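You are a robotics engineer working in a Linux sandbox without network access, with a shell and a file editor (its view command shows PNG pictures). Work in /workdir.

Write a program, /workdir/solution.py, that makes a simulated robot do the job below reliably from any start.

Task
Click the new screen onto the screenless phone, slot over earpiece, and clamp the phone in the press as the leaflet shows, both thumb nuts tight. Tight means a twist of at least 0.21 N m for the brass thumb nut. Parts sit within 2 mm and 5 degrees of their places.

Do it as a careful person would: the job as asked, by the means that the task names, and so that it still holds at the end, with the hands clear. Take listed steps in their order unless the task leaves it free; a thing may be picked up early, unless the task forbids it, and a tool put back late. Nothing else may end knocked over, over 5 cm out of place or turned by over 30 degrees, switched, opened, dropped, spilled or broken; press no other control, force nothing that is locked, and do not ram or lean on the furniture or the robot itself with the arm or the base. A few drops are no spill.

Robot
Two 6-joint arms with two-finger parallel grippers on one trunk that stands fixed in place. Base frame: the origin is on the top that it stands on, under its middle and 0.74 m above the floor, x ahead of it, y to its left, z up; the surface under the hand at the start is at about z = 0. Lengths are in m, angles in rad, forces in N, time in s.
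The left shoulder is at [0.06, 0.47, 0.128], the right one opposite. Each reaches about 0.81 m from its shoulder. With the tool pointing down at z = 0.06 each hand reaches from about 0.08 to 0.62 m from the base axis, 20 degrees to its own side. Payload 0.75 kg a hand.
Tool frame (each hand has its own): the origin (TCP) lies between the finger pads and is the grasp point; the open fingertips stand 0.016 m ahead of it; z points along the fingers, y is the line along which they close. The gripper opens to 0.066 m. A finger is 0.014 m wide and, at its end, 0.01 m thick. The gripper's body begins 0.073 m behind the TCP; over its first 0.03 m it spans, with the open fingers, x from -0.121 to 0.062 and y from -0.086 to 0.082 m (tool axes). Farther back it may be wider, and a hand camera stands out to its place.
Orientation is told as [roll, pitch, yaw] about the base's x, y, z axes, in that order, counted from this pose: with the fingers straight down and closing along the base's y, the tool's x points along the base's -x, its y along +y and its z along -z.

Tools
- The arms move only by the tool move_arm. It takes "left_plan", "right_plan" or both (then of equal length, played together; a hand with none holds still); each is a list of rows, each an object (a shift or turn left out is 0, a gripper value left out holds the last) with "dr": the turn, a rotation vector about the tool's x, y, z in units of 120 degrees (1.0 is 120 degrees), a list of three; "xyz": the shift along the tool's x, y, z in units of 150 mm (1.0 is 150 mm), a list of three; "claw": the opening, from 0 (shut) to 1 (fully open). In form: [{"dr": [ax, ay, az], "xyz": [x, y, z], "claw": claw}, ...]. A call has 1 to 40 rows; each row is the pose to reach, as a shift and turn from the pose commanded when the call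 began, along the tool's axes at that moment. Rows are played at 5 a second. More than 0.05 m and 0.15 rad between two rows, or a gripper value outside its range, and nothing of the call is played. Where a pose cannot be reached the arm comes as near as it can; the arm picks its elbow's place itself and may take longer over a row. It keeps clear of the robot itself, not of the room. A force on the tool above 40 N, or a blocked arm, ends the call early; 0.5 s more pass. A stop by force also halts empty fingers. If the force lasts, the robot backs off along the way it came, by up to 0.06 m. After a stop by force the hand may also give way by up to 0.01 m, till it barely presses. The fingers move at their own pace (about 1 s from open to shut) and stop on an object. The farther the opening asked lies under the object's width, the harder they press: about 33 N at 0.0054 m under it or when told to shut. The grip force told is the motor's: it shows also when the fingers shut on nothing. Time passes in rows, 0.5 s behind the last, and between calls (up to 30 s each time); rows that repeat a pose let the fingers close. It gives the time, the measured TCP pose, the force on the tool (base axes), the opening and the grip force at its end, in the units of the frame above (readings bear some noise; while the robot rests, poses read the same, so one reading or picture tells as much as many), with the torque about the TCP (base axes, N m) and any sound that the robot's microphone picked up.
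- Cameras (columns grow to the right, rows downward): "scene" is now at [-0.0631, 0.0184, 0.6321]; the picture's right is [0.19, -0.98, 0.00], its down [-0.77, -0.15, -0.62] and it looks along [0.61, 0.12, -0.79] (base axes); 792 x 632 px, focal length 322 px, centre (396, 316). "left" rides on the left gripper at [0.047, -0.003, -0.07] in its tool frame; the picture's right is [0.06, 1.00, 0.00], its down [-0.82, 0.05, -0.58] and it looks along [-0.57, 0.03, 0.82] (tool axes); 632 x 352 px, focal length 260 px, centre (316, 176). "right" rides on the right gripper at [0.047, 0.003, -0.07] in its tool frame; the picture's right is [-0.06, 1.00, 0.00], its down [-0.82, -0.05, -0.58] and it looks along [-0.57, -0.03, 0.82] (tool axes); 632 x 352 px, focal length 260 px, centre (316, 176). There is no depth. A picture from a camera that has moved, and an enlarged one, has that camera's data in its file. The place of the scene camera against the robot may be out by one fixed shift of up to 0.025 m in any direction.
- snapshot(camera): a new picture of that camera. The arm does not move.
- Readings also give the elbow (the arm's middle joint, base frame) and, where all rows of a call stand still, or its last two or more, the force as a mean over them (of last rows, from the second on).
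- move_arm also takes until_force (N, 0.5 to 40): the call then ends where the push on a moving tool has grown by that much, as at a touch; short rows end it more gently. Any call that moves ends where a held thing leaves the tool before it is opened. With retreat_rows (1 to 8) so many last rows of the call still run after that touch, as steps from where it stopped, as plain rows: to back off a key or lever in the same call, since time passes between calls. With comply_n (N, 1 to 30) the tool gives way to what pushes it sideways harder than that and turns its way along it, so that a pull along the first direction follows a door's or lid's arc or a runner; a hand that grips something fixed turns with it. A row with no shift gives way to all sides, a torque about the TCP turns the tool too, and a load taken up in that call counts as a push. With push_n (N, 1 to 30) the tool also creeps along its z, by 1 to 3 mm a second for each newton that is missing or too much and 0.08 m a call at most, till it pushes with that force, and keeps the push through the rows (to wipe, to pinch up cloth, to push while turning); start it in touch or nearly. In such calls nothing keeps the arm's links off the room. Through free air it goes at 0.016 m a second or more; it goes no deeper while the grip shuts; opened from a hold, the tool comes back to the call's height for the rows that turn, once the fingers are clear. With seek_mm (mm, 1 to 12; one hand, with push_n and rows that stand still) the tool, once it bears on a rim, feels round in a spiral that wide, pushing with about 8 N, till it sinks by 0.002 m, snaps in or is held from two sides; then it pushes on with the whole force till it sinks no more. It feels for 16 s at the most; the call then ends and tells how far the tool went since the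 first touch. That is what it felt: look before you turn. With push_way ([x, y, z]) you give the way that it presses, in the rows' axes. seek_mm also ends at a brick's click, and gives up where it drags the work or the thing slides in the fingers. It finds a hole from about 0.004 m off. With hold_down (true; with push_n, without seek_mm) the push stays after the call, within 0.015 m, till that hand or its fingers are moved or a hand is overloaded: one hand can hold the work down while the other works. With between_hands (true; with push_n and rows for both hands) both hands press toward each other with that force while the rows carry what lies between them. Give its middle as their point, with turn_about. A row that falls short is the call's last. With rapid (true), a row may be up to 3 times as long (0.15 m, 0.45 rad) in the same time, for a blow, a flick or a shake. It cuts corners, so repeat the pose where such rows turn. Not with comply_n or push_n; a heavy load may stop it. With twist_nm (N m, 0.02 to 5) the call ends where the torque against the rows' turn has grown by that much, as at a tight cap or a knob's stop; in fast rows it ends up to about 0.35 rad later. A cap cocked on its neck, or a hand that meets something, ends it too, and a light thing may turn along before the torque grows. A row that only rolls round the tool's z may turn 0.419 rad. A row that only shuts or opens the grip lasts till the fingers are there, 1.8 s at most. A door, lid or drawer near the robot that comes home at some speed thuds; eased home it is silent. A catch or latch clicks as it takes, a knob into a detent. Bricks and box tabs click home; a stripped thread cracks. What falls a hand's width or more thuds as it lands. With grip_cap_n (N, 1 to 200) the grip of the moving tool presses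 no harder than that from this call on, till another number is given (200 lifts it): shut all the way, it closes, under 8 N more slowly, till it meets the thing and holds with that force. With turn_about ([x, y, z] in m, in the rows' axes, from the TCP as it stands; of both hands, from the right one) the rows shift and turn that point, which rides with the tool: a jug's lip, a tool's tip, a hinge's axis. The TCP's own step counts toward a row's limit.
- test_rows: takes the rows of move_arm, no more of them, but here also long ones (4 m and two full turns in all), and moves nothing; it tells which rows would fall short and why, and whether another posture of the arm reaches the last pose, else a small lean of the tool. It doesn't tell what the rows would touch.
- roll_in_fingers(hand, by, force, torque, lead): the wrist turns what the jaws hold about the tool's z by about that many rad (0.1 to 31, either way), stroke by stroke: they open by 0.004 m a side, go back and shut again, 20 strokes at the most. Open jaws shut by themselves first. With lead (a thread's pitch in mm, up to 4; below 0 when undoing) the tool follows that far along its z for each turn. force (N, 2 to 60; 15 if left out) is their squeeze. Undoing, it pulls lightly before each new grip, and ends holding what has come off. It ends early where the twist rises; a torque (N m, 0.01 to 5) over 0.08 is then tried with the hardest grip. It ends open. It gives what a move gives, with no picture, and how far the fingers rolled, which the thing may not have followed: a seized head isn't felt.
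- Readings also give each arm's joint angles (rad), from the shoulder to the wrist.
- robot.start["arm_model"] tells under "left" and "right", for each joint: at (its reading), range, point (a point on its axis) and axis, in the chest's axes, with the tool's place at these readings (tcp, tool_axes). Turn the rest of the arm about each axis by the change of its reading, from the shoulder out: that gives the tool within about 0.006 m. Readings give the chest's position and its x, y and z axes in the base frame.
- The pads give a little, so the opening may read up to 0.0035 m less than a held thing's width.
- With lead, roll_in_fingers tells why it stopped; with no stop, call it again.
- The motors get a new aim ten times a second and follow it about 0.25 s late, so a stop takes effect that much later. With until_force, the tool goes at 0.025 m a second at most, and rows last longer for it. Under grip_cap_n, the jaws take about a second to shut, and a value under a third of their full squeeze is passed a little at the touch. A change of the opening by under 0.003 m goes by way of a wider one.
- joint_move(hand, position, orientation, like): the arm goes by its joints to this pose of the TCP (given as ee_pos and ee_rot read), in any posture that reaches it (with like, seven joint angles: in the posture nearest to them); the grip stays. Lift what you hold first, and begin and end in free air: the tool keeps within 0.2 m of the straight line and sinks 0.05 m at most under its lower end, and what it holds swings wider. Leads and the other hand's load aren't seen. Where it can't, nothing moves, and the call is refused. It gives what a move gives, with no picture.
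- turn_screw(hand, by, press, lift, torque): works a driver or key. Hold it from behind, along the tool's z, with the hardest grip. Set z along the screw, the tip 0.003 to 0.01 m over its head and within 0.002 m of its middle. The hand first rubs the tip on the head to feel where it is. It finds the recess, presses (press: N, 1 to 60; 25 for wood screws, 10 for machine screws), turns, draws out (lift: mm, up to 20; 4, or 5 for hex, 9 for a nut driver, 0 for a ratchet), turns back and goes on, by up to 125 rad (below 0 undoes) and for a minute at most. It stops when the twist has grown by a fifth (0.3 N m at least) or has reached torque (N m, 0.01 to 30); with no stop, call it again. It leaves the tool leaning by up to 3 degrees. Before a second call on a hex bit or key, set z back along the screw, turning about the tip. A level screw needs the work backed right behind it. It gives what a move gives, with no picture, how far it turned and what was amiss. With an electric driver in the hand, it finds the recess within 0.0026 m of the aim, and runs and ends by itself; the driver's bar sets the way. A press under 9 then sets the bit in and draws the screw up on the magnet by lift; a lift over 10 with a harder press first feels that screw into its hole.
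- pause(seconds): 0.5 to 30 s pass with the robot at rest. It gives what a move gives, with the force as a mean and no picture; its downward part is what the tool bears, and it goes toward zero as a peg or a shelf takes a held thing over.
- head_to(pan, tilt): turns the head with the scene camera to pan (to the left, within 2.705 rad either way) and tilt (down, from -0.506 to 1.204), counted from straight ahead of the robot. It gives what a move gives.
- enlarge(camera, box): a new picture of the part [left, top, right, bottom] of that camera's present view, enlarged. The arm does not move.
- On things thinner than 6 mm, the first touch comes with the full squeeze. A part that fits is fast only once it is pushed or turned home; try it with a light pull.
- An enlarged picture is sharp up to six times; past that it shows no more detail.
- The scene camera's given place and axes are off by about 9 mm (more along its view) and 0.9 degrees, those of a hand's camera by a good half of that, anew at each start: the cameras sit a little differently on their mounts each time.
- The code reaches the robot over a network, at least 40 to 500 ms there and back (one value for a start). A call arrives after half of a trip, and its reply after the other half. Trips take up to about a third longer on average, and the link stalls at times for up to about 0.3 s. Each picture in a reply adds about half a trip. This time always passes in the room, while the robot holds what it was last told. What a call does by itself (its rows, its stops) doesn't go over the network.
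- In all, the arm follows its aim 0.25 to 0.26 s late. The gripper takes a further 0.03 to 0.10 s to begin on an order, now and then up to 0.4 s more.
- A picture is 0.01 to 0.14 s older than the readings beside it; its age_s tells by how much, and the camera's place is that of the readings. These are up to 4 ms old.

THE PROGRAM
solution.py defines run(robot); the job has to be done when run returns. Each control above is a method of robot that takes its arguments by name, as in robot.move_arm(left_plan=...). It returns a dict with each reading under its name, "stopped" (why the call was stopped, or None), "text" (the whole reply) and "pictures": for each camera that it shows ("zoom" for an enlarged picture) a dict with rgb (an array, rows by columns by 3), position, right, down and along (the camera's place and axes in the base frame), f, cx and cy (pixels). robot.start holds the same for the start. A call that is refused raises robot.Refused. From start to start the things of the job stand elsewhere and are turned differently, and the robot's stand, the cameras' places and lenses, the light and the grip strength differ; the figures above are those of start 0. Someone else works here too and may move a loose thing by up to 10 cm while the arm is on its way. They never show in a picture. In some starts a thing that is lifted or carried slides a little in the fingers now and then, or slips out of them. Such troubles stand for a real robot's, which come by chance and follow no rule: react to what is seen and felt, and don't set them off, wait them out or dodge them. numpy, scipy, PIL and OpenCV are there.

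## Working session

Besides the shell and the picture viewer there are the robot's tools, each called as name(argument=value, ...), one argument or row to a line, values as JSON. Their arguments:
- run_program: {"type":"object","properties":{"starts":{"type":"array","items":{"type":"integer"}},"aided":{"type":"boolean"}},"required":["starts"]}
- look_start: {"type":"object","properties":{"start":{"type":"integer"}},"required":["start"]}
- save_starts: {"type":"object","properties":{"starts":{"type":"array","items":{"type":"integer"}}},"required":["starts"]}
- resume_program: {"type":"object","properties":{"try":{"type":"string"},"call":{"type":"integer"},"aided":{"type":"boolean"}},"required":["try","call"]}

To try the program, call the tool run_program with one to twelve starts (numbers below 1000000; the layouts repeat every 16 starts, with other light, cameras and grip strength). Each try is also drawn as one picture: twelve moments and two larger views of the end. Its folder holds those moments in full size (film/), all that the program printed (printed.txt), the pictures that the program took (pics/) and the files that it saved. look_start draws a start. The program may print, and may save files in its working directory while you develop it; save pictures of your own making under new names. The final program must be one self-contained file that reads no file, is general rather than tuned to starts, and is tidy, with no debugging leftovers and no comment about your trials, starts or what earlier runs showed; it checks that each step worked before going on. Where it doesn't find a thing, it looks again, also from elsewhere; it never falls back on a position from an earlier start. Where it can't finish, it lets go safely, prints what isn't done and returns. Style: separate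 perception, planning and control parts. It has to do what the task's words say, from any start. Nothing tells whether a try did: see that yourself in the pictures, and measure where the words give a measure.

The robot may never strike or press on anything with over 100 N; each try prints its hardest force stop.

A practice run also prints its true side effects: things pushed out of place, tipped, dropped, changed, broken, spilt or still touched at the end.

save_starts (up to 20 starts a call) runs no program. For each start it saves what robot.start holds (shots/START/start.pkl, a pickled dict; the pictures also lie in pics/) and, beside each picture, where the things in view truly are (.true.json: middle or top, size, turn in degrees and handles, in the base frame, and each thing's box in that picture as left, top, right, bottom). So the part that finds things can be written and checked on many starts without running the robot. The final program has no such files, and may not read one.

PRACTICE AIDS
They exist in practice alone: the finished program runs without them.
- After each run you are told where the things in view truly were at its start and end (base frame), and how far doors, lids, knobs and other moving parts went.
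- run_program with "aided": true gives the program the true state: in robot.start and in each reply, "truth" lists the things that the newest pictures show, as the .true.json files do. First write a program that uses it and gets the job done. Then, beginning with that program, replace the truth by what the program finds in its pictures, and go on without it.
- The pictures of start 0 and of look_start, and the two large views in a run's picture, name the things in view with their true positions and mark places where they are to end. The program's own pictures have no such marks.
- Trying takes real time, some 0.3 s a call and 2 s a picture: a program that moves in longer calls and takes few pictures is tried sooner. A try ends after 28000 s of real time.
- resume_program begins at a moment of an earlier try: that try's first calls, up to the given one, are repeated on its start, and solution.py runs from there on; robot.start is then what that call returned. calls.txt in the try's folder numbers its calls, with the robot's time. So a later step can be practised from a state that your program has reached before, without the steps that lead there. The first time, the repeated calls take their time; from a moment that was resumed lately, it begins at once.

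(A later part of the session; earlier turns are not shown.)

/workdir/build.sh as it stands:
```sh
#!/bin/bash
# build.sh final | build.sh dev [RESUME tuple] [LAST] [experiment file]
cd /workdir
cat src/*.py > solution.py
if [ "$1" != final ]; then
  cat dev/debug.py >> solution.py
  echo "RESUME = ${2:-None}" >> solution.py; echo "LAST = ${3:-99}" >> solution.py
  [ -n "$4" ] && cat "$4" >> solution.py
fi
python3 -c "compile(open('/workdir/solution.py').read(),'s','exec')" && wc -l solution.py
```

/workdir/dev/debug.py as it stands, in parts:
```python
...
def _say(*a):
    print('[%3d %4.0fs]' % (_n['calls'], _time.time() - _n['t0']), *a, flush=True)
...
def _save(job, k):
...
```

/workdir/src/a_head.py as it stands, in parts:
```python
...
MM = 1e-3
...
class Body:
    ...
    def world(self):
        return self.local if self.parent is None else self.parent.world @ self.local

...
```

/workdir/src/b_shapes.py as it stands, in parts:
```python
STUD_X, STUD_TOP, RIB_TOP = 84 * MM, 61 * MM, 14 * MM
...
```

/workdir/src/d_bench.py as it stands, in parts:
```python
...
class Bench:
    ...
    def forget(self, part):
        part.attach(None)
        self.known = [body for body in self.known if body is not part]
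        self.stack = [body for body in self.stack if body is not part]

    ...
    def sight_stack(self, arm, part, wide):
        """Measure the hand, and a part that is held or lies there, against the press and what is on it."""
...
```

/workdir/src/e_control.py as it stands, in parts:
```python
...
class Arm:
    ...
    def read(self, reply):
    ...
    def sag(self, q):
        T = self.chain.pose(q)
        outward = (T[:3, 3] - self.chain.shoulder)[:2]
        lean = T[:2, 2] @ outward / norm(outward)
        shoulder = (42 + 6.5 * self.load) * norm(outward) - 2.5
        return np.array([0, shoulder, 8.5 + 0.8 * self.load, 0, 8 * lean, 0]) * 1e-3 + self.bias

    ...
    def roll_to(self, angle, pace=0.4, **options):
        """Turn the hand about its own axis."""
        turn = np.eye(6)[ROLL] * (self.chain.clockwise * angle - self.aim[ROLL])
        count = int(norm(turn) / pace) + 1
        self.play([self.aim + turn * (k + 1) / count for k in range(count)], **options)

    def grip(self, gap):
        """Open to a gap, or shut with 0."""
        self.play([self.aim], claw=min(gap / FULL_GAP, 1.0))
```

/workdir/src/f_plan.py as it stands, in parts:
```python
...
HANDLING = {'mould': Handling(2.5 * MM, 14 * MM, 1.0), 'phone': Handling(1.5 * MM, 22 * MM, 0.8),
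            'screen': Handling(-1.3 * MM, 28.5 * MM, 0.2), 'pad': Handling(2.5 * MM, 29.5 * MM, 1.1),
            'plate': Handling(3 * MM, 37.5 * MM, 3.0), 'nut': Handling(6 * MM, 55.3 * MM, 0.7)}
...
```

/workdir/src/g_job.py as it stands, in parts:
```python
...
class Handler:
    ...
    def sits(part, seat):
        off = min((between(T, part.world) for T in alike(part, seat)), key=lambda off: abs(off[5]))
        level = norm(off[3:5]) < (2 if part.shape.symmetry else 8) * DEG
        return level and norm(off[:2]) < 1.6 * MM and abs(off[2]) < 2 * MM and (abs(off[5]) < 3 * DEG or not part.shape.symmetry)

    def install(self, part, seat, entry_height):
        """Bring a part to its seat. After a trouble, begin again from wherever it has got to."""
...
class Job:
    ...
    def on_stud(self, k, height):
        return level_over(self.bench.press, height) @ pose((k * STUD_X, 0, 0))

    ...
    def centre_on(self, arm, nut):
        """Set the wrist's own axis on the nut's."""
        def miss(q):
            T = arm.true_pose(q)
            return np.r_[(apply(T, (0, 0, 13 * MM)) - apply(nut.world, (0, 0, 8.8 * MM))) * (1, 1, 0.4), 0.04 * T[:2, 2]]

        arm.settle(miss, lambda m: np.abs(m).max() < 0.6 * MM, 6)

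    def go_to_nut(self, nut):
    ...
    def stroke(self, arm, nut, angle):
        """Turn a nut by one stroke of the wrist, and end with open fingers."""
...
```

resume_program(
  try="016_start0",
  call=219,
  aided=true,
)

```text
start 0: the program ran to its end; ended at 718 s after 138 calls; force stops 0; side effects: none; picture: runs/021_start0/film.png
truly, at the start (base frame, m): green phone mould middle [0.169, 0.252, 0.014], turned -137.0 degrees; screenless pink phone middle [0.165, -0.232, 0.018], turned -93.0 degrees; black press pad middle [0.329, 0.379, 0.018], turned -95.0 degrees; red pressure plate middle [0.411, 0.371, 0.019], turned -95.0 degrees; new white screen middle [0.251, -0.236, 0.015], turned -93.0 degrees; brass thumb nut middle [0.141, 0.04, 0.008], turned 117.0 degrees; brass thumb nut middle [0.447, -0.216, 0.008], turned 65.0 degrees; grey press mat middle [0.327, 0.379, 0.007], turned -95.0 degrees; grey screen mat middle [0.242, -0.258, 0.007], turned -93.0 degrees; screen press leaflet middle [0.639, 0.113, 0.133], turned -84.0 degrees
truly, at the end (base frame, m): green phone mould middle [0.32, 0.06, 0.02], turned -90.0 degrees; screenless pink phone middle [0.32, 0.059, 0.025], turned -90.0 degrees; black press pad middle [0.32, 0.06, 0.033], turned -90.0 degrees; red pressure plate middle [0.321, 0.06, 0.042], turned -90.0 degrees; new white screen middle [0.32, 0.059, 0.028], turned -90.0 degrees; brass thumb nut middle [0.32, 0.144, 0.056], turned 78.0 degrees; brass thumb nut middle [0.32, -0.024, 0.055], turned 133.0 degrees; grey press mat middle [0.327, 0.379, 0.007], turned -95.0 degrees; grey screen mat middle [0.242, -0.258, 0.007], turned -93.0 degrees; screen press leaflet middle [0.639, 0.113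, 0.133], turned -84.0 degrees
-0.7 -0.3 80.0) lag [ -0.2  -2.5  -1.7   2.6  -1.8 -15.3] F [1.8, 3.5, -2.9] Tz 0.0 gap 29.0
[346  249s]     move_arm stopped: stopped in row 2 (right hand): the torque grew by the amount asked; the commanded pose is now the measured one ['stopped in row 2 (right hand): the torque grew by the amount asked; the commanded pose is now the measured one']
[346  249s]     r roll_to/stroke 2 rows; at (319.2 -26.5 72.3 | -0.5 -0.1 63.1) lag [ -0.1 -18.6  -4.3   1.6  -2.2  -0.4] F [1.2, 1.8, 1.4] Tz -0.14 gap 28.7
[347  251s]     r grip/stroke 1 rows; at (319.2 -26.5 72.2 | -0.5 -0.1 64.0) lag [ -0.4 -18.5  -4.2   2.3  -2.4 -16.8] F [1.4, 1.2, 0.4] Tz 0.05 gap 36.6
[348  252s]     r roll_to/run_down 1 rows; at (319.2 -26.5 72.2 | -0.4 -0.1 64.5) lag [ -0.9 -18.4  -4.3   3.6  -2.3 -18.3] F [0.6, 1.5, 0.9] Tz 0.01 gap 36.6
[350  256s] nut nut True {} hand moved (0.05 -0.13 0.94 | -0.27 -1.00 -0.10) err (6.30 -5.75 0.48 | 0.41 1.03 -3.51)
[350  256s]        c.press:0.85/36 c.mould:0.20/23 c.pad:1.00/10 c.plate:0.79/58 c.nut:0.96/78 f.press:0.92/118 f.mould:1.00/64 f.phone:0.00/21 f.screen:0.55/20 f.pad:0.90/55 f.plate:0.97/84 f.nut:0.95/81
[350  256s]        nut in press (-83.9 -0.0 46.8 | -0.0 0.1 -0.0) moved (0.02 -0.02 -0.99 | -0.02 0.04 -0.00)
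[351  259s]     r nudge 3 rows; at (318.9 -27.1 71.9 | -0.1 -1.0 65.7) lag [ -0.5  -6.4  -0.    1.7  -1.  -20.9] F [0.1, -0.1, -1.4] Tz 0.0 gap 36.6
[352  261s]     r nudge 3 rows; at (318.6 -25.9 73.0 | 0.1 -1.1 66.7) lag [  0.5  -6.   -5.1   2.7   2.5 -19.3] F [-0.3, -1.7, -2.3] Tz -0.02 gap 36.6
[353  262s]     r nudge 3 rows; at (319.4 -26.4 74.7 | -0.1 -1.0 68.0) lag [ -0.6  -8.5  -5.6   1.8   3.3 -22.6] F [-2.3, -2.5, -1.3] Tz 0.01 gap 36.6
[354  263s]     r nudge 3 rows; at (319.1 -26.2 75.2 | -0.1 -1.0 69.2) lag [  0.3 -11.6  -1.9   0.7  -1.  -19.9] F [-1.0, -2.9, -1.2] Tz -0.01 gap 36.6
[355  264s]     r nudge 3 rows; at (319.5 -26.1 73.6 | -0.1 -0.9 70.2) lag [ -0.3  -8.6  -1.6   1.5  -3.5 -18.2] F [1.0, 1.0, -0.4] Tz 0.03 gap 36.6
[356  266s]     r nudge 3 rows; at (319.0 -26.2 73.9 | -0.0 -0.9 71.4) lag [  0.1 -10.8   1.3   1.7  -4.8 -21.3] F [-2.0, -2.7, -1.3] Tz -0.02 gap 36.6
   TRUTH    [('green pho', -90.0, 0, [0.014, 0.026]), ('screenles', -90.0, 0, [0.022, 0.029]), ('black pre', -90.0, 0, [0.029, 0.038]), ('red press', -90.0, 0, [0.037, 0.048]), ('new white', -90.0, 0, [0.027, 0.03]), ('brass thu', 78.0, 0, [0.048, 0.064]), ('brass thu', 133.0, 0, [0.047, 0.063])]
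[357  267s] === saved state 9 at call 357
```

```bash
cd /workdir; grep -E "roll_to/stroke [0-9][0-9] |nut in press|TRUTH|saved|stopped" runs/021_start0/printed.txt | cut -c1-200 | tail -50; grep -n "34[3-7] " runs/021_start0/printed.txt | cut -c1-220
```

```text
   TRUTH    [('green pho', -90.0, 0, [0.014, 0.026]), ('screenles', -90.0, 0, [0.022, 0.029]), ('black pre', -90.0, 0, [0.03, 0.038]), ('red press', -90.0, 0, [0.038, 0.048]), ('new white', -90.0, 0, 
[257   78s] === saved state 8 at call 257
[260   84s]        nut in press (-84.1 0.2 56.1 | -0.1 0.0 0.0) moved (-0.13 0.15 0.97 | -0.06 -0.05 0.00)
[270  100s]     r roll_to/stroke 12 rows; at (318.3 -27.1 77.0 | 0.1 0.4 -69.4) lag [ -0.5   1.2  -0.7   0.6  -1.4 -14.5] F [2.6, 4.5, 0.5] Tz 0.05 gap 28.4
[272  105s]     r roll_to/stroke 12 rows; at (317.9 -27.8 75.8 | -0.3 0.1 -163.1) lag [-0.7  0.6  4.9 -0.6 -4.8  4.4] F [-0.1, -0.5, -0.9] Tz 0.0 gap 37.2
[274  110s]     r roll_to/stroke 12 rows; at (318.7 -27.8 75.1 | 0.1 0.2 -69.8) lag [-1.2  2.3  3.9 -1.1 -5.7 -8.9] F [2.2, 2.5, -0.8] Tz 0.05 gap 28.3
[276  113s]     r roll_to/stroke 12 rows; at (317.8 -28.1 76.6 | -0.2 -0.1 -163.5) lag [-0.8  0.8  1.8 -0.7  1.  11.5] F [-1.4, -2.6, -0.7] Tz -0.02 gap 36.6
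[278  118s]     r roll_to/stroke 12 rows; at (318.8 -28.0 76.3 | -0.0 0.1 -69.5) lag [ -1.6   3.   -1.4  -1.    1.9 -13.3] F [0.5, 0.2, 0.4] Tz 0.07 gap 28.6
[282  127s]        nut in press (-84.1 -0.1 53.1 | 0.0 0.0 -0.0) moved (-0.17 -0.10 -0.18 | 0.06 -0.06 -0.00)
[286  136s]     r roll_to/stroke 12 rows; at (318.8 -27.8 74.5 | 0.1 0.3 -69.4) lag [  0.1  -0.7   3.5  -1.8  -5.6 -14.2] F [-1.2, -0.8, -1.1] Tz 0.02 gap 29.0
[288  139s]     r roll_to/stroke 12 rows; at (318.0 -27.9 75.9 | -0.2 -0.0 -163.3) lag [ 0.6 -1.1  0.1 -1.7  1.3  8.3] F [-0.9, 0.0, 0.2] Tz 0.01 gap 36.7
[290  143s]     r roll_to/stroke 12 rows; at (318.7 -27.6 75.0 | 0.0 0.3 -69.7) lag [-0.   0.5 -0.  -0.6 -1.9 -9.6] F [-0.7, 0.4, 0.3] Tz 0.01 gap 28.9
[292  148s]     r roll_to/stroke 12 rows; at (318.0 -27.8 75.6 | -0.3 -0.0 -163.4) lag [ 0.4 -1.1  1.1 -1.  -0.5 10. ] F [-1.1, -1.6, -0.5] Tz 0.01 gap 36.7
[294  154s]     r roll_to/stroke 12 rows; at (318.8 -28.1 74.8 | 0.0 0.3 -69.5) lag [ -0.7  -0.7   2.9  -0.5  -3.5 -13.3] F [-1.9, -2.1, -0.6] Tz 0.03 gap 28.9
[298  162s]        nut in press (-84.1 -0.1 50.5 | -0.0 0.1 0.0) moved (-0.17 -0.08 0.22 | 0.00 0.01 0.01)
[306  175s]     r roll_to/stroke 10 rows; at (318.6 -27.1 71.3 | -0.1 0.4 -42.5) lag [ 0.7  0.7 -0.2  0.1 -1.1 -8.8] F [1.1, 0.1, -0.3] Tz 0.03 gap 29.1
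[308  178s]     r roll_to/stroke 10 rows; at (318.2 -27.4 71.8 | -0.1 -0.5 169.2) lag [-0.  -0.  -0.3  0.7  1.4  5.7] F [-0.7, -0.4, -0.6] Tz 0.0 gap 36.9
[310  185s]     r roll_to/stroke 10 rows; at (319.0 -27.5 71.1 | -0.1 0.5 -42.5) lag [ -1.1  -0.1   1.9   2.2  -2.9 -11.1] F [-1.5, -3.8, 0.0] Tz 0.0 gap 28.9
[312  188s]     r roll_to/stroke 10 rows; at (318.6 -27.3 72.1 | -0.2 -0.4 169.3) lag [-0.1 -1.1  0.6 -0.7 -0.9  4.9] F [-0.8, -1.1, 0.1] Tz -0.01 gap 36.9
[314  195s]     move_arm stopped: None ['heard: pop']
[314  195s]     r roll_to/stroke 10 rows; at (318.4 -26.9 71.5 | -0.1 0.5 -42.3) lag [  0.4   0.4  -0.4   2.2  -1.2 -12.5] F [1.7, 2.4, -0.7] Tz 0.03 gap 29.0
[318  201s]        nut in press (-84.0 -0.1 48.6 | -0.0 0.1 -0.0) moved (-0.09 -0.07 0.31 | 0.01 -0.01 -0.00)
[327  216s]     move_arm stopped: stopped in row 7 (right hand): the torque grew by the amount asked; the commanded pose is now the measured one ['stopped in row 7 (right hand): the torque grew by the
[327  216s]     r roll_to/stroke 12 rows; at (318.8 -28.0 71.5 | 0.6 0.5 55.9) lag [ -0.1 -20.2  -6.4   1.7  -3.2  -0.4] F [-0.7, 1.7, 0.5] Tz -0.17 gap 28.3
[331  223s]        nut in press (-84.0 -0.0 48.5 | -0.0 0.0 0.0) moved (-0.03 -0.04 0.34 | 0.01 -0.05 0.00)
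[334  232s]     move_arm stopped: stopped in row 2 (right hand): the torque grew by the amount asked; the commanded pose is now the measured one ['stopped in row 2 (right hand): the torque grew by the
[334  232s]     r roll_to/stroke 10 rows; at (317.5 -26.9 71.4 | 0.2 -0.2 170.9) lag [ -0.1 -20.2  -6.4   1.7  -3.2  -0.4] F [-0.8, -0.3, 2.1] Tz -0.1 gap 28.9
[338  239s]        nut in press (-83.9 -0.1 47.8 | -0.0 0.1 -0.0) moved (0.02 -0.10 -0.65 | -0.00 0.04 -0.00)
[346  249s]     move_arm stopped: stopped in row 2 (right hand): the torque grew by the amount asked; the commanded pose is now the measured one ['stopped in row 2 (right hand): the torque grew by the
[350  256s]        nut in press (-83.9 -0.0 46.8 | -0.0 0.1 -0.0) moved (0.02 -0.02 -0.99 | -0.02 0.04 -0.00)
   TRUTH    [('green pho', -90.0, 0, [0.014, 0.026]), ('screenles', -90.0, 0, [0.022, 0.029]), ('black pre', -90.0, 0, [0.029, 0.038]), ('red press', -90.0, 0, [0.037, 0.048]), ('new white', -90.0, 0,
[357  267s] === saved state 9 at call 357
142:[343  244s]     r nudge 3 rows; at (318.5 -27.0 71.1 | -0.6 0.2 69.3) lag [  0.5  -0.4  -2.6   0.8   2.6 -12.9] F [-1.0, 0.0, -2.3] Tz 0.04 gap 36.8
143:[344  245s]     r roll_to/stroke 1 rows; at (319.0 -26.5 71.7 | -0.7 -0.1 79.9) lag [ -0.6  -1.   -3.7   1.9   0.6 -12.5] F [0.2, -0.4, -2.1] Tz 0.0 gap 36.8
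144:[345  246s]     r grip/stroke 1 rows; at (318.7 -26.3 71.9 | -0.7 -0.3 80.0) lag [ -0.2  -2.5  -1.7   2.6  -1.8 -15.3] F [1.8, 3.5, -2.9] Tz 0.0 gap 29.0
145:[346  249s]     move_arm stopped: stopped in row 2 (right hand): the torque grew by the amount asked; the commanded pose is now the measured one ['stopped in row 2 (right hand): the torque grew by the amount asked; t
146:[346  249s]     r roll_to/stroke 2 rows; at (319.2 -26.5 72.3 | -0.5 -0.1 63.1) lag [ -0.1 -18.6  -4.3   1.6  -2.2  -0.4] F [1.2, 1.8, 1.4] Tz -0.14 gap 28.7
147:[347  251s]     r grip/stroke 1 rows; at (319.2 -26.5 72.2 | -0.5 -0.1 64.0) lag [ -0.4 -18.5  -4.2   2.3  -2.4 -16.8] F [1.4, 1.2, 0.4] Tz 0.05 gap 36.6
```

```bash
cd /workdir; grep TRUTH runs/021_start0/printed.txt; cat > dev/exp10.py <<'E'
def tr(job,arm,all=True):
    r=job.robot.snapshot(camera=arm.side)
    print('   TRUTH   ',[(t['name'][:9],t['yaw'],t['tilt'],t['foot_top_z']) for t in r.get('truth',[]) if t['centre'][1]>-0.1 and t['centre'][1]<0.2 and t['centre'][0]<0.5 and (all or 'nut' in t['name'])])
    return r
def small(job,arm,nut,n,step,limit):
    a=-2.0; arm.roll_to(a); arm.grip(0)
    for k in range(n):
        a+=step; arm.roll_to(a); tz=-arm.reply[arm.side+'_torque'][2]
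        _say('SMALL',arm.side,k,'wound %.3f lag %.3f'%(arm.wound,a-arm.wound),'torque',-tz,'heard',arm.reply.get('heard'),'F',arm.reply[arm.side+'_force'],'gap %.1f'%(arm.gap*1e3))
        if abs(tz)>limit: break
    arm.roll_to(arm.wound); arm.grip(38*MM); arm.roll_to(0); tr(job,arm)
def experiment(job):
    b=job.bench; robot=job.robot
    A=max(b.nuts,key=lambda n:n.world[1,3]); B=min(b.nuts,key=lambda n:n.world[1,3])
    for a in job.arms: a.aim=a.q-a.sag(a.q) if a.side=='right' else a.aim
    print(tr(job,job.arms[1])['truth'][-3:])
    B.local=job.on_stud(-1,47.2*MM)
    arm=job.go_to_nut(A); small(job,arm,A,20,0.2,0.3); small(job,arm,A,20,0.1,0.3)
    _save(job,10)
    arm=job.go_to_nut(B); small(job,arm,B,30,0.08,0.6)
    _save(job,11)
E
./build.sh dev "('021_start0',9,357)" 99 dev/exp10.py; tail -3 runs/021_start0/calls.txt
```

```text
   TRUTH    [('green pho', -90.0, 0, [0.014, 0.026]), ('screenles', -90.0, 0, [0.022, 0.029]), ('black pre', -90.0, 0, [0.03, 0.038]), ('red press', -90.0, 0, [0.038, 0.048]), ('new white', -90.0, 0, [0.028, 0.03]), ('brass thu', 77.0, 0, [0.048, 0.064]), ('brass thu', -26.0, 0, [0.055, 0.071])]
   TRUTH    [('green pho', -90.0, 0, [0.014, 0.026]), ('screenles', -90.0, 0, [0.022, 0.029]), ('black pre', -90.0, 0, [0.029, 0.038]), ('red press', -90.0, 0, [0.037, 0.048]), ('new white', -90.0, 0, [0.027, 0.03]), ('brass thu', 78.0, 0, [0.048, 0.064]), ('brass thu', 133.0, 0, [0.047, 0.063])]
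1894 solution.py
355 716.8 s move_arm
356 718.0 s move_arm
357 718.0 s snapshot
```

resume_program(
  try="021_start0",
  call=357,
  aided=true,
)

```text
start 0: the program ran to its end; ended at 801 s after 68 calls; force stops 0; side effects: none; picture: runs/022_start0/film.png
truly, at the start (base frame, m): green phone mould middle [0.169, 0.252, 0.014], turned -137.0 degrees; screenless pink phone middle [0.165, -0.232, 0.018], turned -93.0 degrees; black press pad middle [0.329, 0.379, 0.018], turned -95.0 degrees; red pressure plate middle [0.411, 0.371, 0.019], turned -95.0 degrees; new white screen middle [0.251, -0.236, 0.015], turned -93.0 degrees; brass thumb nut middle [0.141, 0.04, 0.008], turned 117.0 degrees; brass thumb nut middle [0.447, -0.216, 0.008], turned 65.0 degrees; grey press mat middle [0.327, 0.379, 0.007], turned -95.0 degrees; grey screen mat middle [0.242, -0.258, 0.007], turned -93.0 degrees; screen press leaflet middle [0.639, 0.113, 0.133], turned -84.0 degrees
truly, at the end (base frame, m): green phone mould middle [0.32, 0.06, 0.02], turned -90.0 degrees; screenless pink phone middle [0.32, 0.059, 0.025], turned -90.0 degrees; black press pad middle [0.32, 0.06, 0.033], turned -90.0 degrees; red pressure plate middle [0.321, 0.06, 0.042], turned -90.0 degrees; new white screen middle [0.32, 0.059, 0.028], turned -90.0 degrees; brass thumb nut middle [0.32, 0.144, 0.055], turned -86.0 degrees; brass thumb nut middle [0.32, -0.024, 0.055], turned 120.0 degrees; grey press mat middle [0.327, 0.379, 0.007], turned -95.0 degrees; grey screen mat middle [0.242, -0.258, 0.007], turned -93.0 degrees; screen press leaflet middle [0.639, 0.113, 0.133], turned -84.0 degrees
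.2 67.5 | 0.1 0.1 154.2) lag [ 12.3   2.1   2.2   1.4  -2.8 -44.7] F [-0.2, 4.1, -0.2] Tz 0.39 gap 28.3
[420  250s] SMALL right 5 wound -1.565 lag 0.045 torque 0.39 heard None F [-0.2, 4.1, -0.2] gap 28.3
[421  252s]     r roll_to/small 1 rows; at (311.2 -22.7 67.3 | -0.1 -0.2 148.6) lag [ 13.7   3.7  -0.2   5.5  -4.8 -27.2] F [0.6, 4.0, -2.5] Tz 0.2 gap 27.9
[421  252s] SMALL right 6 wound -1.468 lag 0.028 torque 0.2 heard None F [0.6, 4.0, -2.5] gap 27.9
[422  254s]     r roll_to/small 1 rows; at (310.7 -21.6 67.5 | -0.3 -0.3 144.4) lag [ 15.3   2.4   1.4   6.4 -10.2 -31.8] F [3.7, 8.0, 0.2] Tz 0.25 gap 27.4
[422  254s] SMALL right 7 wound -1.392 lag 0.032 torque 0.25 heard None F [3.7, 8.0, 0.2] gap 27.4
[423  255s]     r roll_to/small 1 rows; at (310.2 -20.7 67.7 | -0.3 -0.3 140.8) lag [ 17.    4.3  -2.7   6.3  -7.9 -48. ] F [1.3, 7.5, -2.3] Tz 0.35 gap 27.3
[423  255s] SMALL right 8 wound -1.329 lag 0.049 torque 0.35 heard None F [1.3, 7.5, -2.3] gap 27.3
[424  257s]     r roll_to/small 1 rows; at (302.7 -12.9 68.8 | -1.1 -0.9 135.5) lag [ 35.    4.2  -6.6  11.8 -19.8 -18.1] F [2.8, 17.1, -0.4] Tz 0.14 gap 6.9
[424  257s] SMALL right 9 wound -1.219 lag 0.019 torque 0.14 heard None F [2.8, 17.1, -0.4] gap 6.9
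[425  258s]     move_arm stopped: stopped in row 1 (right hand): the held thing left the tool; the commanded pose is now the measured one ['stopped in row 1 (right hand): the held thing left the tool; the commanded pose is now the measured one']
Traceback (most recent call last):
  File "solution.py", line 1863, in run
    if 'experiment' in globals(): first = experiment(job)
                                          ~~~~~~~~~~^^^^^
  File "solution.py", line 1893, in experiment
    arm=job.go_to_nut(B); small(job,arm,B,30,0.08,0.6)
                          ~~~~~^^^^^^^^^^^^^^^^^^^^^^^
  File "solution.py", line 1881, in small
    a+=step; arm.roll_to(a); tz=-arm.reply[arm.side+'_torque'][2]
             ~~~~~~~~~~~^^^
  File "solution.py", line 1236, in roll_to
    self.play([self.aim + turn * (k + 1) / count for k in range(count)], **options)
    ~~~~~~~~~^^^^^^^^^^^^^^^^^^^^^^^^^^^^^^^^^^^^^^^^^^^^^^^^^^^^^^^^^^^^^^^^^^^^^^
  File "solution.py", line 1790, in g
    out = f(self, *a, **k)
  File "solution.py", line 1114, in play
    raise Trouble('the %s arm was %s' % (self.side, self.reply['stopped']))
<run_path>.Trouble: the right arm was stopped in row 1 (right hand): the held thing left the tool; the commanded pose is now the measured one
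```

```bash
cd /workdir; grep -E "SMALL|nut in press|TRUTH|saved|stopped|name|Trace|Error" runs/022_start0/printed.txt | cut -c1-330
```

```text
   TRUTH    [('green pho', -90.0, 0, [0.014, 0.026]), ('screenles', -90.0, 0, [0.022, 0.029]), ('black pre', -90.0, 0, [0.029, 0.038]), ('red press', -90.0, 0, [0.037, 0.048]), ('new white', -90.0, 0, [0.027, 0.03]), ('brass thu', 78.0, 0, [0.048, 0.064]), ('brass thu', 120.0, 0, [0.047, 0.063])]
[{'name': 'grey press mat', 'centre': [0.327, 0.379, 0.007], 'size': [0.23, 0.25, 0.014], 'yaw': -95.0, 'tilt': 0, 'foot_top_z': [0.0, 0.014]}, {'name': 'grey screen mat', 'centre': [0.242, -0.258, 0.007], 'size': [0.23, 0.25, 0.014], 'yaw': -93.0, 'tilt': 0, 'foot_top_z': [0.0, 0.014]}, {'name': 'screen press leaflet', 'centre'
[363  153s]        nut in press (84.2 -0.1 48.4 | -0.0 0.1 -0.0) moved (0.09 -0.10 0.94 | 0.01 0.01 -0.00)
[372  165s] SMALL left 0 wound -1.811 lag 0.011 torque 0.04 heard None F [2.9, -2.2, 0.5] gap 28.3
[373  167s] SMALL left 1 wound -1.610 lag 0.010 torque 0.05 heard None F [1.2, -2.1, -0.1] gap 28.2
[374  169s] SMALL left 2 wound -1.409 lag 0.009 torque 0.08 heard None F [2.6, -2.0, 0.5] gap 28.2
[375  170s] SMALL left 3 wound -1.218 lag 0.018 torque 0.07 heard None F [2.1, -1.5, -0.3] gap 28.3
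[376  172s] SMALL left 4 wound -1.011 lag 0.011 torque 0.07 heard None F [2.9, -2.1, 0.1] gap 28.2
[377  174s] SMALL left 5 wound -0.811 lag 0.011 torque 0.05 heard None F [2.4, -3.5, -0.4] gap 28.2
[378  176s] SMALL left 6 wound -0.613 lag 0.013 torque 0.09 heard None F [1.4, -1.2, -1.3] gap 28.3
[379  177s] SMALL left 7 wound -0.422 lag 0.022 torque 0.09 heard None F [2.0, -1.2, -0.2] gap 28.2
[380  179s] SMALL left 8 wound -0.215 lag 0.015 torque 0.05 heard None F [0.9, -2.7, 0.0] gap 28.2
[381  180s] SMALL left 9 wound -0.023 lag 0.023 torque 0.13 heard None F [3.4, -4.3, -0.3] gap 28.2
[382  182s] SMALL left 10 wound 0.183 lag 0.017 torque 0.15 heard None F [1.8, -2.0, -1.1] gap 28.2
[383  183s] SMALL left 11 wound 0.382 lag 0.018 torque 0.09 heard None F [2.7, -3.9, 0.1] gap 28.2
[384  185s] SMALL left 12 wound 0.579 lag 0.021 torque 0.1 heard None F [1.3, -3.6, 0.0] gap 28.2
[385  187s]     move_arm stopped: None ['heard: snap']
[385  187s] SMALL left 13 wound 0.781 lag 0.019 torque 0.25 heard snap F [0.9, -0.9, 4.0] gap 28.3
[386  189s]     move_arm stopped: None ['heard: pop']
[386  189s] SMALL left 14 wound 0.938 lag 0.062 torque 0.54 heard pop F [-1.0, 0.2, 0.4] gap 28.3
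   TRUTH    [('green pho', -90.0, 0, [0.014, 0.026]), ('screenles', -90.0, 0, [0.022, 0.029]), ('black pre', -90.0, 0, [0.029, 0.037]), ('red press', -90.0, 0, [0.037, 0.047]), ('new white', -90.0, 0, [0.027, 0.029]), ('brass thu', -86.0, 0, [0.047, 0.063]), ('brass thu', 120.0, 0, [0.047, 0.063])]
[393  198s] SMALL left 0 wound -1.926 lag 0.026 torque 0.21 heard None F [2.3, -2.9, -0.4] gap 29.0
[394  200s] SMALL left 1 wound -1.821 lag 0.021 torque 0.17 heard None F [1.6, -2.7, 1.0] gap 28.8
[395  201s] SMALL left 2 wound -1.733 lag 0.033 torque 0.28 heard None F [0.6, -0.6, 0.0] gap 28.4
[396  202s]     move_arm stopped: None ['heard: snap']
[396  202s] SMALL left 3 wound -1.664 lag 0.064 torque 0.55 heard snap F [-0.5, -0.5, 0.0] gap 28.5
[397  204s]     move_arm stopped: None ['heard: pop']
   TRUTH    [('green pho', -90.0, 0, [0.014, 0.026]), ('screenles', -90.0, 0, [0.022, 0.029]), ('black pre', -90.0, 0, [0.029, 0.037]), ('red press', -90.0, 0, [0.037, 0.047]), ('new white', -90.0, 0, [0.027, 0.029]), ('brass thu', -86.0, 0, [0.047, 0.063]), ('brass thu', 121.0, 0, [0.047, 0.063])]
[400  208s] === saved state 10 at call 400
[405  223s]        nut in press (-84.1 0.0 48.6 | -0.0 0.1 0.0) moved (-0.15 0.02 1.61 | -0.00 0.02 0.00)
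[415  242s] SMALL right 0 wound -1.949 lag 0.029 torque 0.21 heard None F [0.2, 2.1, 0.3] gap 29.0
[416  244s] SMALL right 1 wound -1.849 lag 0.009 torque 0.08 heard None F [-2.9, -2.1, 5.2] gap 28.3
[417  245s] SMALL right 2 wound -1.795 lag 0.035 torque 0.34 heard None F [0.5, 1.5, 0.0] gap 28.2
[418  247s] SMALL right 3 wound -1.730 lag 0.050 torque 0.4 heard None F [1.6, 3.5, -0.6] gap 28.2
[419  249s] SMALL right 4 wound -1.655 lag 0.055 torque 0.47 heard None F [-0.6, 1.5, -0.5] gap 28.4
[420  250s] SMALL right 5 wound -1.565 lag 0.045 torque 0.39 heard None F [-0.2, 4.1, -0.2] gap 28.3
[421  252s] SMALL right 6 wound -1.468 lag 0.028 torque 0.2 heard None F [0.6, 4.0, -2.5] gap 27.9
[422  254s] SMALL right 7 wound -1.392 lag 0.032 torque 0.25 heard None F [3.7, 8.0, 0.2] gap 27.4
[423  255s] SMALL right 8 wound -1.329 lag 0.049 torque 0.35 heard None F [1.3, 7.5, -2.3] gap 27.3
[424  257s] SMALL right 9 wound -1.219 lag 0.019 torque 0.14 heard None F [2.8, 17.1, -0.4] gap 6.9
[425  258s]     move_arm stopped: stopped in row 1 (right hand): the held thing left the tool; the commanded pose is now the measured one ['stopped in row 1 (right hand): the held thing left the tool; the commanded pose is now the measured one']
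Traceback (most recent call last):
<run_path>.Trouble: the right arm was stopped in row 1 (right hand): the held thing left the tool; the commanded pose is now the measured one
```

```bash
cd /workdir; cat > dev/exp11.py <<'E'
def tr(job,arm,all=False):
    r=job.robot.snapshot(camera=arm.side)
    print('   TRUTH   ',[(t['name'][:9],t['yaw'],t['tilt'],t['foot_top_z']) for t in r.get('truth',[]) if t['centre'][1]>-0.1 and t['centre'][1]<0.2 and t['centre'][0]<0.5 and (all or 'nut' in t['name'])])
    return r
def small(job,arm,nut,n,step,limit):
    a=-n*step/2; arm.roll_to(a); arm.grip(0)
    for k in range(n):
        a+=step; arm.roll_to(a); tz=-arm.reply[arm.side+'_torque'][2]
        _say('SMALL',arm.side,k,'wound %.3f lag %.3f'%(arm.wound,a-arm.wound),'torque',-tz,'heard',arm.reply.get('heard'),'F',arm.reply[arm.side+'_force'],'gap %.1f'%(arm.gap*1e3))
        if abs(tz)>limit: break
    arm.roll_to(arm.wound); arm.grip(40*MM); arm.roll_to(0)
    return abs(tz)>limit
def experiment(job):
    b=job.bench; robot=job.robot
    A=max(b.nuts,key=lambda n:n.world[1,3]); B=min(b.nuts,key=lambda n:n.world[1,3])
    arm=job.go_to_nut(B); B.local=job.on_stud(-1,55.3*MM)
    for k in range(8):
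        job.stroke(arm,B,4.7)
        if k%2: arm.roll_to(0); job.centre_on(arm,B)
    tr(job,arm); _save(job,12)
    done={A:False,B:False}
    for k in range(10):
        for nut in (B,A):
            if done[nut]: continue
            arm=job.go_to_nut(nut); done[nut]=small(job,arm,nut,3,0.16,0.3)
        tr(job,arm)
        if all(done.values()): break
    _save(job,13)
    print(job.robot.pause(seconds=5).get('heard'),job.sounds)
E
./build.sh dev "('021_start0',8,257)" 99 dev/exp11.py
```

```text
1902 solution.py
```

resume_program(
  try="021_start0",
  call=257,
  aided=true,
)

```text
start 0: the program ran to its end; ended at 574 s after 3 calls; force stops 0; side effects: none; picture: runs/023_start0/film.png
truly, at the start (base frame, m): green phone mould middle [0.169, 0.252, 0.014], turned -137.0 degrees; screenless pink phone middle [0.165, -0.232, 0.018], turned -93.0 degrees; black press pad middle [0.329, 0.379, 0.018], turned -95.0 degrees; red pressure plate middle [0.411, 0.371, 0.019], turned -95.0 degrees; new white screen middle [0.251, -0.236, 0.015], turned -93.0 degrees; brass thumb nut middle [0.141, 0.04, 0.008], turned 117.0 degrees; brass thumb nut middle [0.447, -0.216, 0.008], turned 65.0 degrees; grey press mat middle [0.327, 0.379, 0.007], turned -95.0 degrees; grey screen mat middle [0.242, -0.258, 0.007], turned -93.0 degrees; screen press leaflet middle [0.639, 0.113, 0.133], turned -84.0 degrees
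truly, at the end (base frame, m): green phone mould middle [0.32, 0.06, 0.02], turned -90.0 degrees; screenless pink phone middle [0.32, 0.059, 0.026], turned -90.0 degrees; black press pad middle [0.32, 0.06, 0.034], turned -90.0 degrees; red pressure plate middle [0.321, 0.06, 0.043], turned -90.0 degrees; new white screen middle [0.32, 0.059, 0.029], turned -90.0 degrees; brass thumb nut middle [0.32, 0.144, 0.056], turned 77.0 degrees; brass thumb nut middle [0.32, -0.022, 0.064], turned -21.0 degrees; grey press mat middle [0.327, 0.379, 0.007], turned -95.0 degrees; grey screen mat middle [0.242, -0.258, 0.007], turned -93.0 degrees; screen press leaflet middle [0.639, 0.113, 0.133], turned -84.0 degrees
[258   52s]     r travel 4 rows; at (318.9 -28.2 97.3 | 0.0 -0.1 59.5) lag [ 0.2 -4.   6.   0.6 -3.7  1.1] F [0.8, 0.7, 0.0] Tz 0.0 gap 39.9
[260   56s] nut nut False {} hand moved (0.00 0.00 0.00 | 0.00 0.00 0.00) err (5.20 -7.11 0.46 | 0.07 2.02 -3.31)
[260   56s]        c.press:0.83/71 c.mould:0.98/27 c.pad:1.00/13 c.plate:1.00/63 c.nut:0.45/78 f.press:0.95/118 f.mould:0.94/64 f.phone:0.00/21 f.screen:0.65/20 f.pad:1.00/56 f.plate:0.99/90 f.nut:0.94/81 f.nut:0.50/8
[260   56s]        nut in press (-83.7 0.0 57.1 | -0.0 0.1 -0.0) moved (0.19 -0.00 2.00 | -0.01 0.04 -0.00)
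Traceback (most recent call last):
  File "solution.py", line 1863, in run
    if 'experiment' in globals(): first = experiment(job)
                                          ~~~~~~~~~~^^^^^
  File "solution.py", line 1889, in experiment
    arm=job.go_to_nut(B); B.local=job.on_stud(-1,55.3*MM)
  File "solution.py", line 1698, in go_to_nut
    self.measure_nut(arm, nut)
    ~~~~~~~~~~~~~~~~^^^^^^^^^^
  File "solution.py", line 1684, in measure_nut
    demand(self.bench.sight_nut(arm, nut), 'a nut is not on its stud')
    ~~~~~~^^^^^^^^^^^^^^^^^^^^^^^^^^^^^^^^^^^^^^^^^^^^^^^^^^^^^^^^^^^^
  File "solution.py", line 1400, in demand
    raise Trouble(complaint)
<run_path>.Trouble: a nut is not on its stud
```

```bash
cd /workdir; grep -E "SMALL|nut in press|TRUTH|saved|stopped|name|Trace|Error|snap" runs/023_start0/printed.txt | cut -c1-170
```

```text
[260   56s]        nut in press (-83.7 0.0 57.1 | -0.0 0.1 -0.0) moved (0.19 -0.00 2.00 | -0.01 0.04 -0.00)
Traceback (most recent call last):
```

View /workdir/runs/023_start0/fit_260_nut.jpg

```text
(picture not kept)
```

```bash
cd /workdir; sed -n 1,48p runs/021_start0/printed.txt | cut -c1-210 | tail -26
```

```text
[238   38s]     r grip/pick 1 rows; at (477.7 -267.7 23.2 | -0.5 -0.7 149.6) lag [-0.4 -0.3  0.8  1.7 -7.6  3.9] F [2.9, 0.7, 1.0] Tz 0.0 gap 28.7
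[239   46s]     r travel 36 rows; at (363.9 -29.0 95.4 | -0.3 0.3 59.5) lag [ 0.9  0.4  6.3  0.6 -4.2  2.4] F [0.5, 0.4, -1.8] Tz -0.01 gap 28.7
[241   51s] stack nut True {} hand moved (-0.22 -1.52 0.89 | -0.52 0.75 0.17) err (5.63 -6.66 0.30 | -0.21 2.43 -3.27)
[241   51s]        c.press:0.85/42 c.plate:0.78/37 c.nut:0.97/66 f.press:0.91/139 f.mould:0.99/64 f.phone:0.16/19 f.screen:0.75/20 f.pad:1.00/56 f.plate:0.96/119 f.nut:0.96/81 f.nut:1.00/10
[241   51s]        part moved (-0.55 -1.62 0.04 | -0.42 0.86 0.00) in press (-86.1 -46.4 72.9 | 0.1 1.8 -30.3) in hand (0.2 -0.2 -21.5 | -0.1 0.7 0.4)
[242   55s]     r go 7 rows; at (318.6 -28.0 80.7 | 0.2 -0.3 59.6) lag [-0.9  9.5  3.1  1.7 -6.1 -0.2] F [2.8, 5.7, -1.0] Tz 0.0 gap 28.7
[243   57s]     r nudge 3 rows; at (318.9 -27.0 84.7 | 0.2 -1.1 59.6) lag [ 0.   0.7  2.8  1.1 -6.7 -0.3] F [-0.4, 0.6, -0.9] Tz -0.03 gap 28.7
[244   58s]     r nudge 3 rows; at (318.6 -27.0 84.8 | 0.3 -1.0 59.6) lag [-0.3  2.3 -0.4  2.2 -2.8 -0.9] F [0.2, 0.3, -2.1] Tz -0.01 gap 28.7
[245   60s]     r nudge 3 rows; at (319.2 -26.5 84.8 | 0.3 -1.3 59.5) lag [-0.4  1.1  1.6  1.8 -8.8  0.7] F [2.7, 3.7, -0.3] Tz 0.02 gap 28.7
[246   61s]     r nudge 3 rows; at (318.2 -27.0 85.3 | 0.4 -1.0 59.6) lag [ 0.7  1.9 -1.3  1.4 -0.6 -0.7] F [0.2, 0.2, -0.9] Tz -0.02 gap 28.7
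[247   62s]     r nudge 3 rows; at (318.7 -27.6 85.4 | 0.2 -1.1 59.1) lag [-0.  -1.7  2.7  0.3 -1.7  8.2] F [1.0, 1.0, -0.1] Tz 0.0 gap 28.7
[249   65s] stack nut True {} hand moved (-0.58 -0.12 -0.11 | 0.07 -0.07 0.05) err (5.25 -6.97 0.06 | 0.14 2.12 -3.31)
[249   65s]        c.press:0.62/40 c.mould:1.00/27 c.pad:1.00/13 c.plate:0.92/44 c.nut:0.98/66 f.press:0.95/118 f.mould:0.95/64 f.phone:0.00/20 f.screen:0.70/20 f.pad:1.00/56 f.plate:0.99/89 f.nut:0.95/81
[249   65s]        part moved (-0.14 0.03 0.16 | 0.07 0.21 -0.00) in press (-83.1 -0.5 64.0 | 0.1 -0.2 -30.6) in hand (0.1 -0.1 -21.3 | 0.0 0.9 0.4)
[250   67s]     r sink 5 rows; at (319.0 -27.8 78.0 | 0.2 -0.4 59.0) lag [-0.8 -4.3  1.6  1.1 -2.4 -1.1] F [0.8, -0.1, -0.5] Tz 0.02 gap 28.7
[252   70s] stack nut True {} hand moved (0.07 -0.04 0.19 | -0.02 0.09 0.02) err (5.34 -7.01 0.24 | 0.12 2.21 -3.29)
[252   70s]        c.press:0.71/43 c.mould:1.00/27 c.pad:1.00/11 c.plate:1.00/43 c.nut:0.98/66 f.press:0.93/118 f.mould:0.94/64 f.phone:0.00/20 f.screen:0.60/20 f.pad:1.00/56 f.plate:0.97/88 f.nut:0.94/81
[252   70s]        part moved (-0.03 -0.01 0.04 | 0.01 0.01 0.00) in press (-84.1 -0.2 56.3 | 0.2 0.6 -30.6) in hand (0.1 -0.1 -21.3 | 0.0 0.9 0.4)
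[253   72s]     r grip/let_go 1 rows; at (318.8 -27.7 76.9 | 0.1 -0.4 59.0) lag [ 0.5 -3.9  3.9 -1.1 -6.1  0.8] F [0.3, 0.7, -0.2] Tz 0.02 gap 35.7
[254   73s]     r go 5 rows; at (318.6 -27.9 111.0 | 0.2 -0.4 59.0) lag [-0.8 -0.8  4.3  2.4 -3.2 -0.9] F [0.4, 0.4, -0.9] Tz -0.02 gap 35.7
[256   76s] stack nut True {'wide': False} hand moved (-0.20 -0.13 0.18 | -0.02 -0.21 -0.03) err (5.10 -7.17 0.47 | 0.08 2.02 -3.30)
[256   76s]        c.press:0.78/71 c.mould:0.83/17 c.pad:1.00/16 c.plate:0.98/60 c.nut:0.96/78 f.press:0.93/119 f.mould:0.96/64 f.phone:0.00/20 f.screen:0.65/20 f.pad:1.00/56 f.plate:0.99/92 f.nut:0.94/81 f.nut
[256   76s]        part moved (0.13 -0.26 -0.04 | -0.51 -0.08 -0.00) in press (-84.1 -0.5 55.1 | -0.4 0.6 -30.6) in hand (-0.1 -0.7 -55.6 | -0.5 1.1 0.4)
   TRUTH    [('green pho', -90.0, 0, [0.014, 0.026]), ('screenles', -90.0, 0, [0.022, 0.029]), ('black pre', -90.0, 0, [0.03, 0.038]), ('red press', -90.0, 0, [0.038, 0.048]), ('new white', -90.0, 0, [0.028, 0.
[257   78s] === saved state 8 at call 257
[258   79s]     r travel 4 rows; at (318.1 -28.6 98.0 | 0.2 0.0 59.4) lag [-0.  -6.   7.1  3.7 -1.   2.2] F [-1.9, -2.3, -0.8] Tz -0.03 gap 39.7
```

```bash
cd /workdir; python3 - <<'E'
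s=open('dev/exp11.py').read()
s=s.replace("    arm=job.go_to_nut(B); B.local","""    b.stack.remove(B)
    ok=b.sight_stack(job.arms[1],B,True); _say('SEEN',ok,job.handler.sits(B,job.on_stud(-1,55.3*MM)))
    if not ok: b.forget(B)
    job.handler.install(B,lambda:job.on_stud(-1,HANDLING['nut'].seat),STUD_TOP-HANDLING['nut'].seat)
    tr(job,job.arms[1])
    arm=job.go_to_nut(B); B.local""")
open('dev/exp11.py','w').write(s)
E
./build.sh dev "('021_start0',8,257)" 99 dev/exp11.py
```

```text
1907 solution.py
```

resume_program(
  try="021_start0",
  call=257,
  aided=true,
)

```text
start 0: the program ran to its end; ended at 1050 s after 319 calls; force stops 0; side effects: none; picture: runs/024_start0/film.png
truly, at the start (base frame, m): green phone mould middle [0.169, 0.252, 0.014], turned -137.0 degrees; screenless pink phone middle [0.165, -0.232, 0.018], turned -93.0 degrees; black press pad middle [0.329, 0.379, 0.018], turned -95.0 degrees; red pressure plate middle [0.411, 0.371, 0.019], turned -95.0 degrees; new white screen middle [0.251, -0.236, 0.015], turned -93.0 degrees; brass thumb nut middle [0.141, 0.04, 0.008], turned 117.0 degrees; brass thumb nut middle [0.447, -0.216, 0.008], turned 65.0 degrees; grey press mat middle [0.327, 0.379, 0.007], turned -95.0 degrees; grey screen mat middle [0.242, -0.258, 0.007], turned -93.0 degrees; screen press leaflet middle [0.639, 0.113, 0.133], turned -84.0 degrees
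truly, at the end (base frame, m): green phone mould middle [0.32, 0.06, 0.02], turned -90.0 degrees; screenless pink phone middle [0.32, 0.059, 0.025], turned -90.0 degrees; black press pad middle [0.32, 0.06, 0.033], turned -90.0 degrees; red pressure plate middle [0.321, 0.06, 0.042], turned -90.0 degrees; new white screen middle [0.32, 0.059, 0.028], turned -90.0 degrees; brass thumb nut middle [0.32, 0.144, 0.055], turned -113.0 degrees; brass thumb nut middle [0.32, -0.024, 0.055], turned 157.0 degrees; grey press mat middle [0.327, 0.379, 0.007], turned -95.0 degrees; screen press leaflet middle [0.639, 0.113, 0.133], turned -84.0 degrees; grey screen mat middle [0.242, -0.258, 0.007], turned -93.0 degrees
 -0.4] Tz 0.0 gap 40.4
[562  526s]     l roll_to/small 1 rows; at (319.3 140.5 71.5 | -0.1 0.0 -50.9) lag [-1.2 -2.1  0.3  1.9 -1.4 -9.7] F [0.2, -0.3, 0.1] Tz 0.01 gap 40.4
   TRUTH    [('brass thu', -106.0, 0, [0.047, 0.063]), ('brass thu', 157.0, 0, [0.047, 0.063])]
[564  528s]     l travel 5 rows; at (319.0 139.7 91.1 | -0.1 -0.0 -52.0) lag [ 0.4  1.3 -4.4  1.3  2.5 -3.5] F [-0.9, 0.8, -0.9] Tz -0.02 gap 40.4
[566  533s] nut nut True {} hand moved (-0.10 -0.12 -0.08 | -0.15 0.00 -0.05) err (-0.85 0.50 -0.07 | 0.02 0.77 -1.47)
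[566  533s]        c.press:0.83/75 c.mould:0.93/21 c.pad:0.96/15 c.plate:0.99/54 c.nut:0.95/78 f.press:0.80/117 f.mould:0.92/65 f.phone:0.05/21 f.screen:0.59/23 f.pad:0.64/56 f.plate:0.95/91 f.nut:0.84/81 f.nut:0.90/20
[566  533s]        nut in press (84.1 -0.0 48.2 | -0.0 0.1 0.0) moved (0.01 -0.06 -0.08 | -0.01 0.03 0.00)
[567  535s]     l go 6 rows; at (318.3 140.0 70.5 | -0.0 0.0 -51.9) lag [ 1.5  0.2 -0.8  0.3  1.2 -1.1] F [-0.9, 2.0, -0.8] Tz -0.01 gap 40.4
[568  536s]     l roll_to/small 1 rows; at (318.3 140.0 70.9 | 0.2 0.1 -36.8) lag [ 1.5  0.  -0.9 -0.3  1.1 -3.3] F [-0.4, 1.6, -0.7] Tz 0.0 gap 40.4
[569  537s]     l grip/small 1 rows; at (318.9 140.6 70.9 | 0.0 0.1 -36.6) lag [-1.4 -0.6  0.   1.9  0.3 -3.2] F [-0.4, 1.0, -0.3] Tz -0.03 gap 28.7
[570  539s]     move_arm stopped: None ['heard: snap']
[570  539s]     l roll_to/small 1 rows; at (318.9 140.6 70.7 | -0.1 0.0 -44.4) lag [-1.8 -0.3 -0.5  2.9  0.9 19.9] F [0.2, 0.9, 3.7] Tz 0.17 gap 28.7
[570  539s] SMALL left 0 wound -0.102 lag 0.022 torque 0.17 heard snap F [0.2, 0.9, 3.7] gap 28.7
[571  540s]     l roll_to/small 1 rows; at (319.4 140.3 70.6 | -0.1 -0.1 -52.5) lag [-2.1 -0.5 -0.5  2.8 -1.4 39.7] F [-1.0, 1.0, -0.6] Tz 0.32 gap 28.8
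[571  540s] SMALL left 1 wound 0.039 lag 0.041 torque 0.32 heard None F [-1.0, 1.0, -0.6] gap 28.8
[572  541s]     l roll_to/small 1 rows; at (319.4 140.2 70.7 | -0.0 -0.1 -52.5) lag [-1.  -0.3 -0.8  0.6 -1.4  0.5] F [-1.7, 1.9, -0.7] Tz 0.06 gap 28.8
[573  541s]     l grip/small 1 rows; at (319.2 140.6 71.0 | -0.0 0.0 -52.6) lag [-1.2 -0.2 -2.   0.5  2.8 -1.6] F [-1.9, 1.8, -1.5] Tz 0.06 gap 40.3
[574  542s]     l roll_to/small 1 rows; at (319.1 140.4 71.1 | -0.1 0.0 -50.8) lag [ -1.5  -0.1  -2.6   2.3   3.2 -11.4] F [0.6, 0.1, 0.2] Tz -0.03 gap 40.3
   TRUTH    [('brass thu', -113.0, 0, [0.047, 0.063]), ('brass thu', 157.0, 0, [0.047, 0.063])]
[575  543s] === saved state 13 at call 575
None ['snap', 'pop', 'snap', 'pop', 'snap']
```

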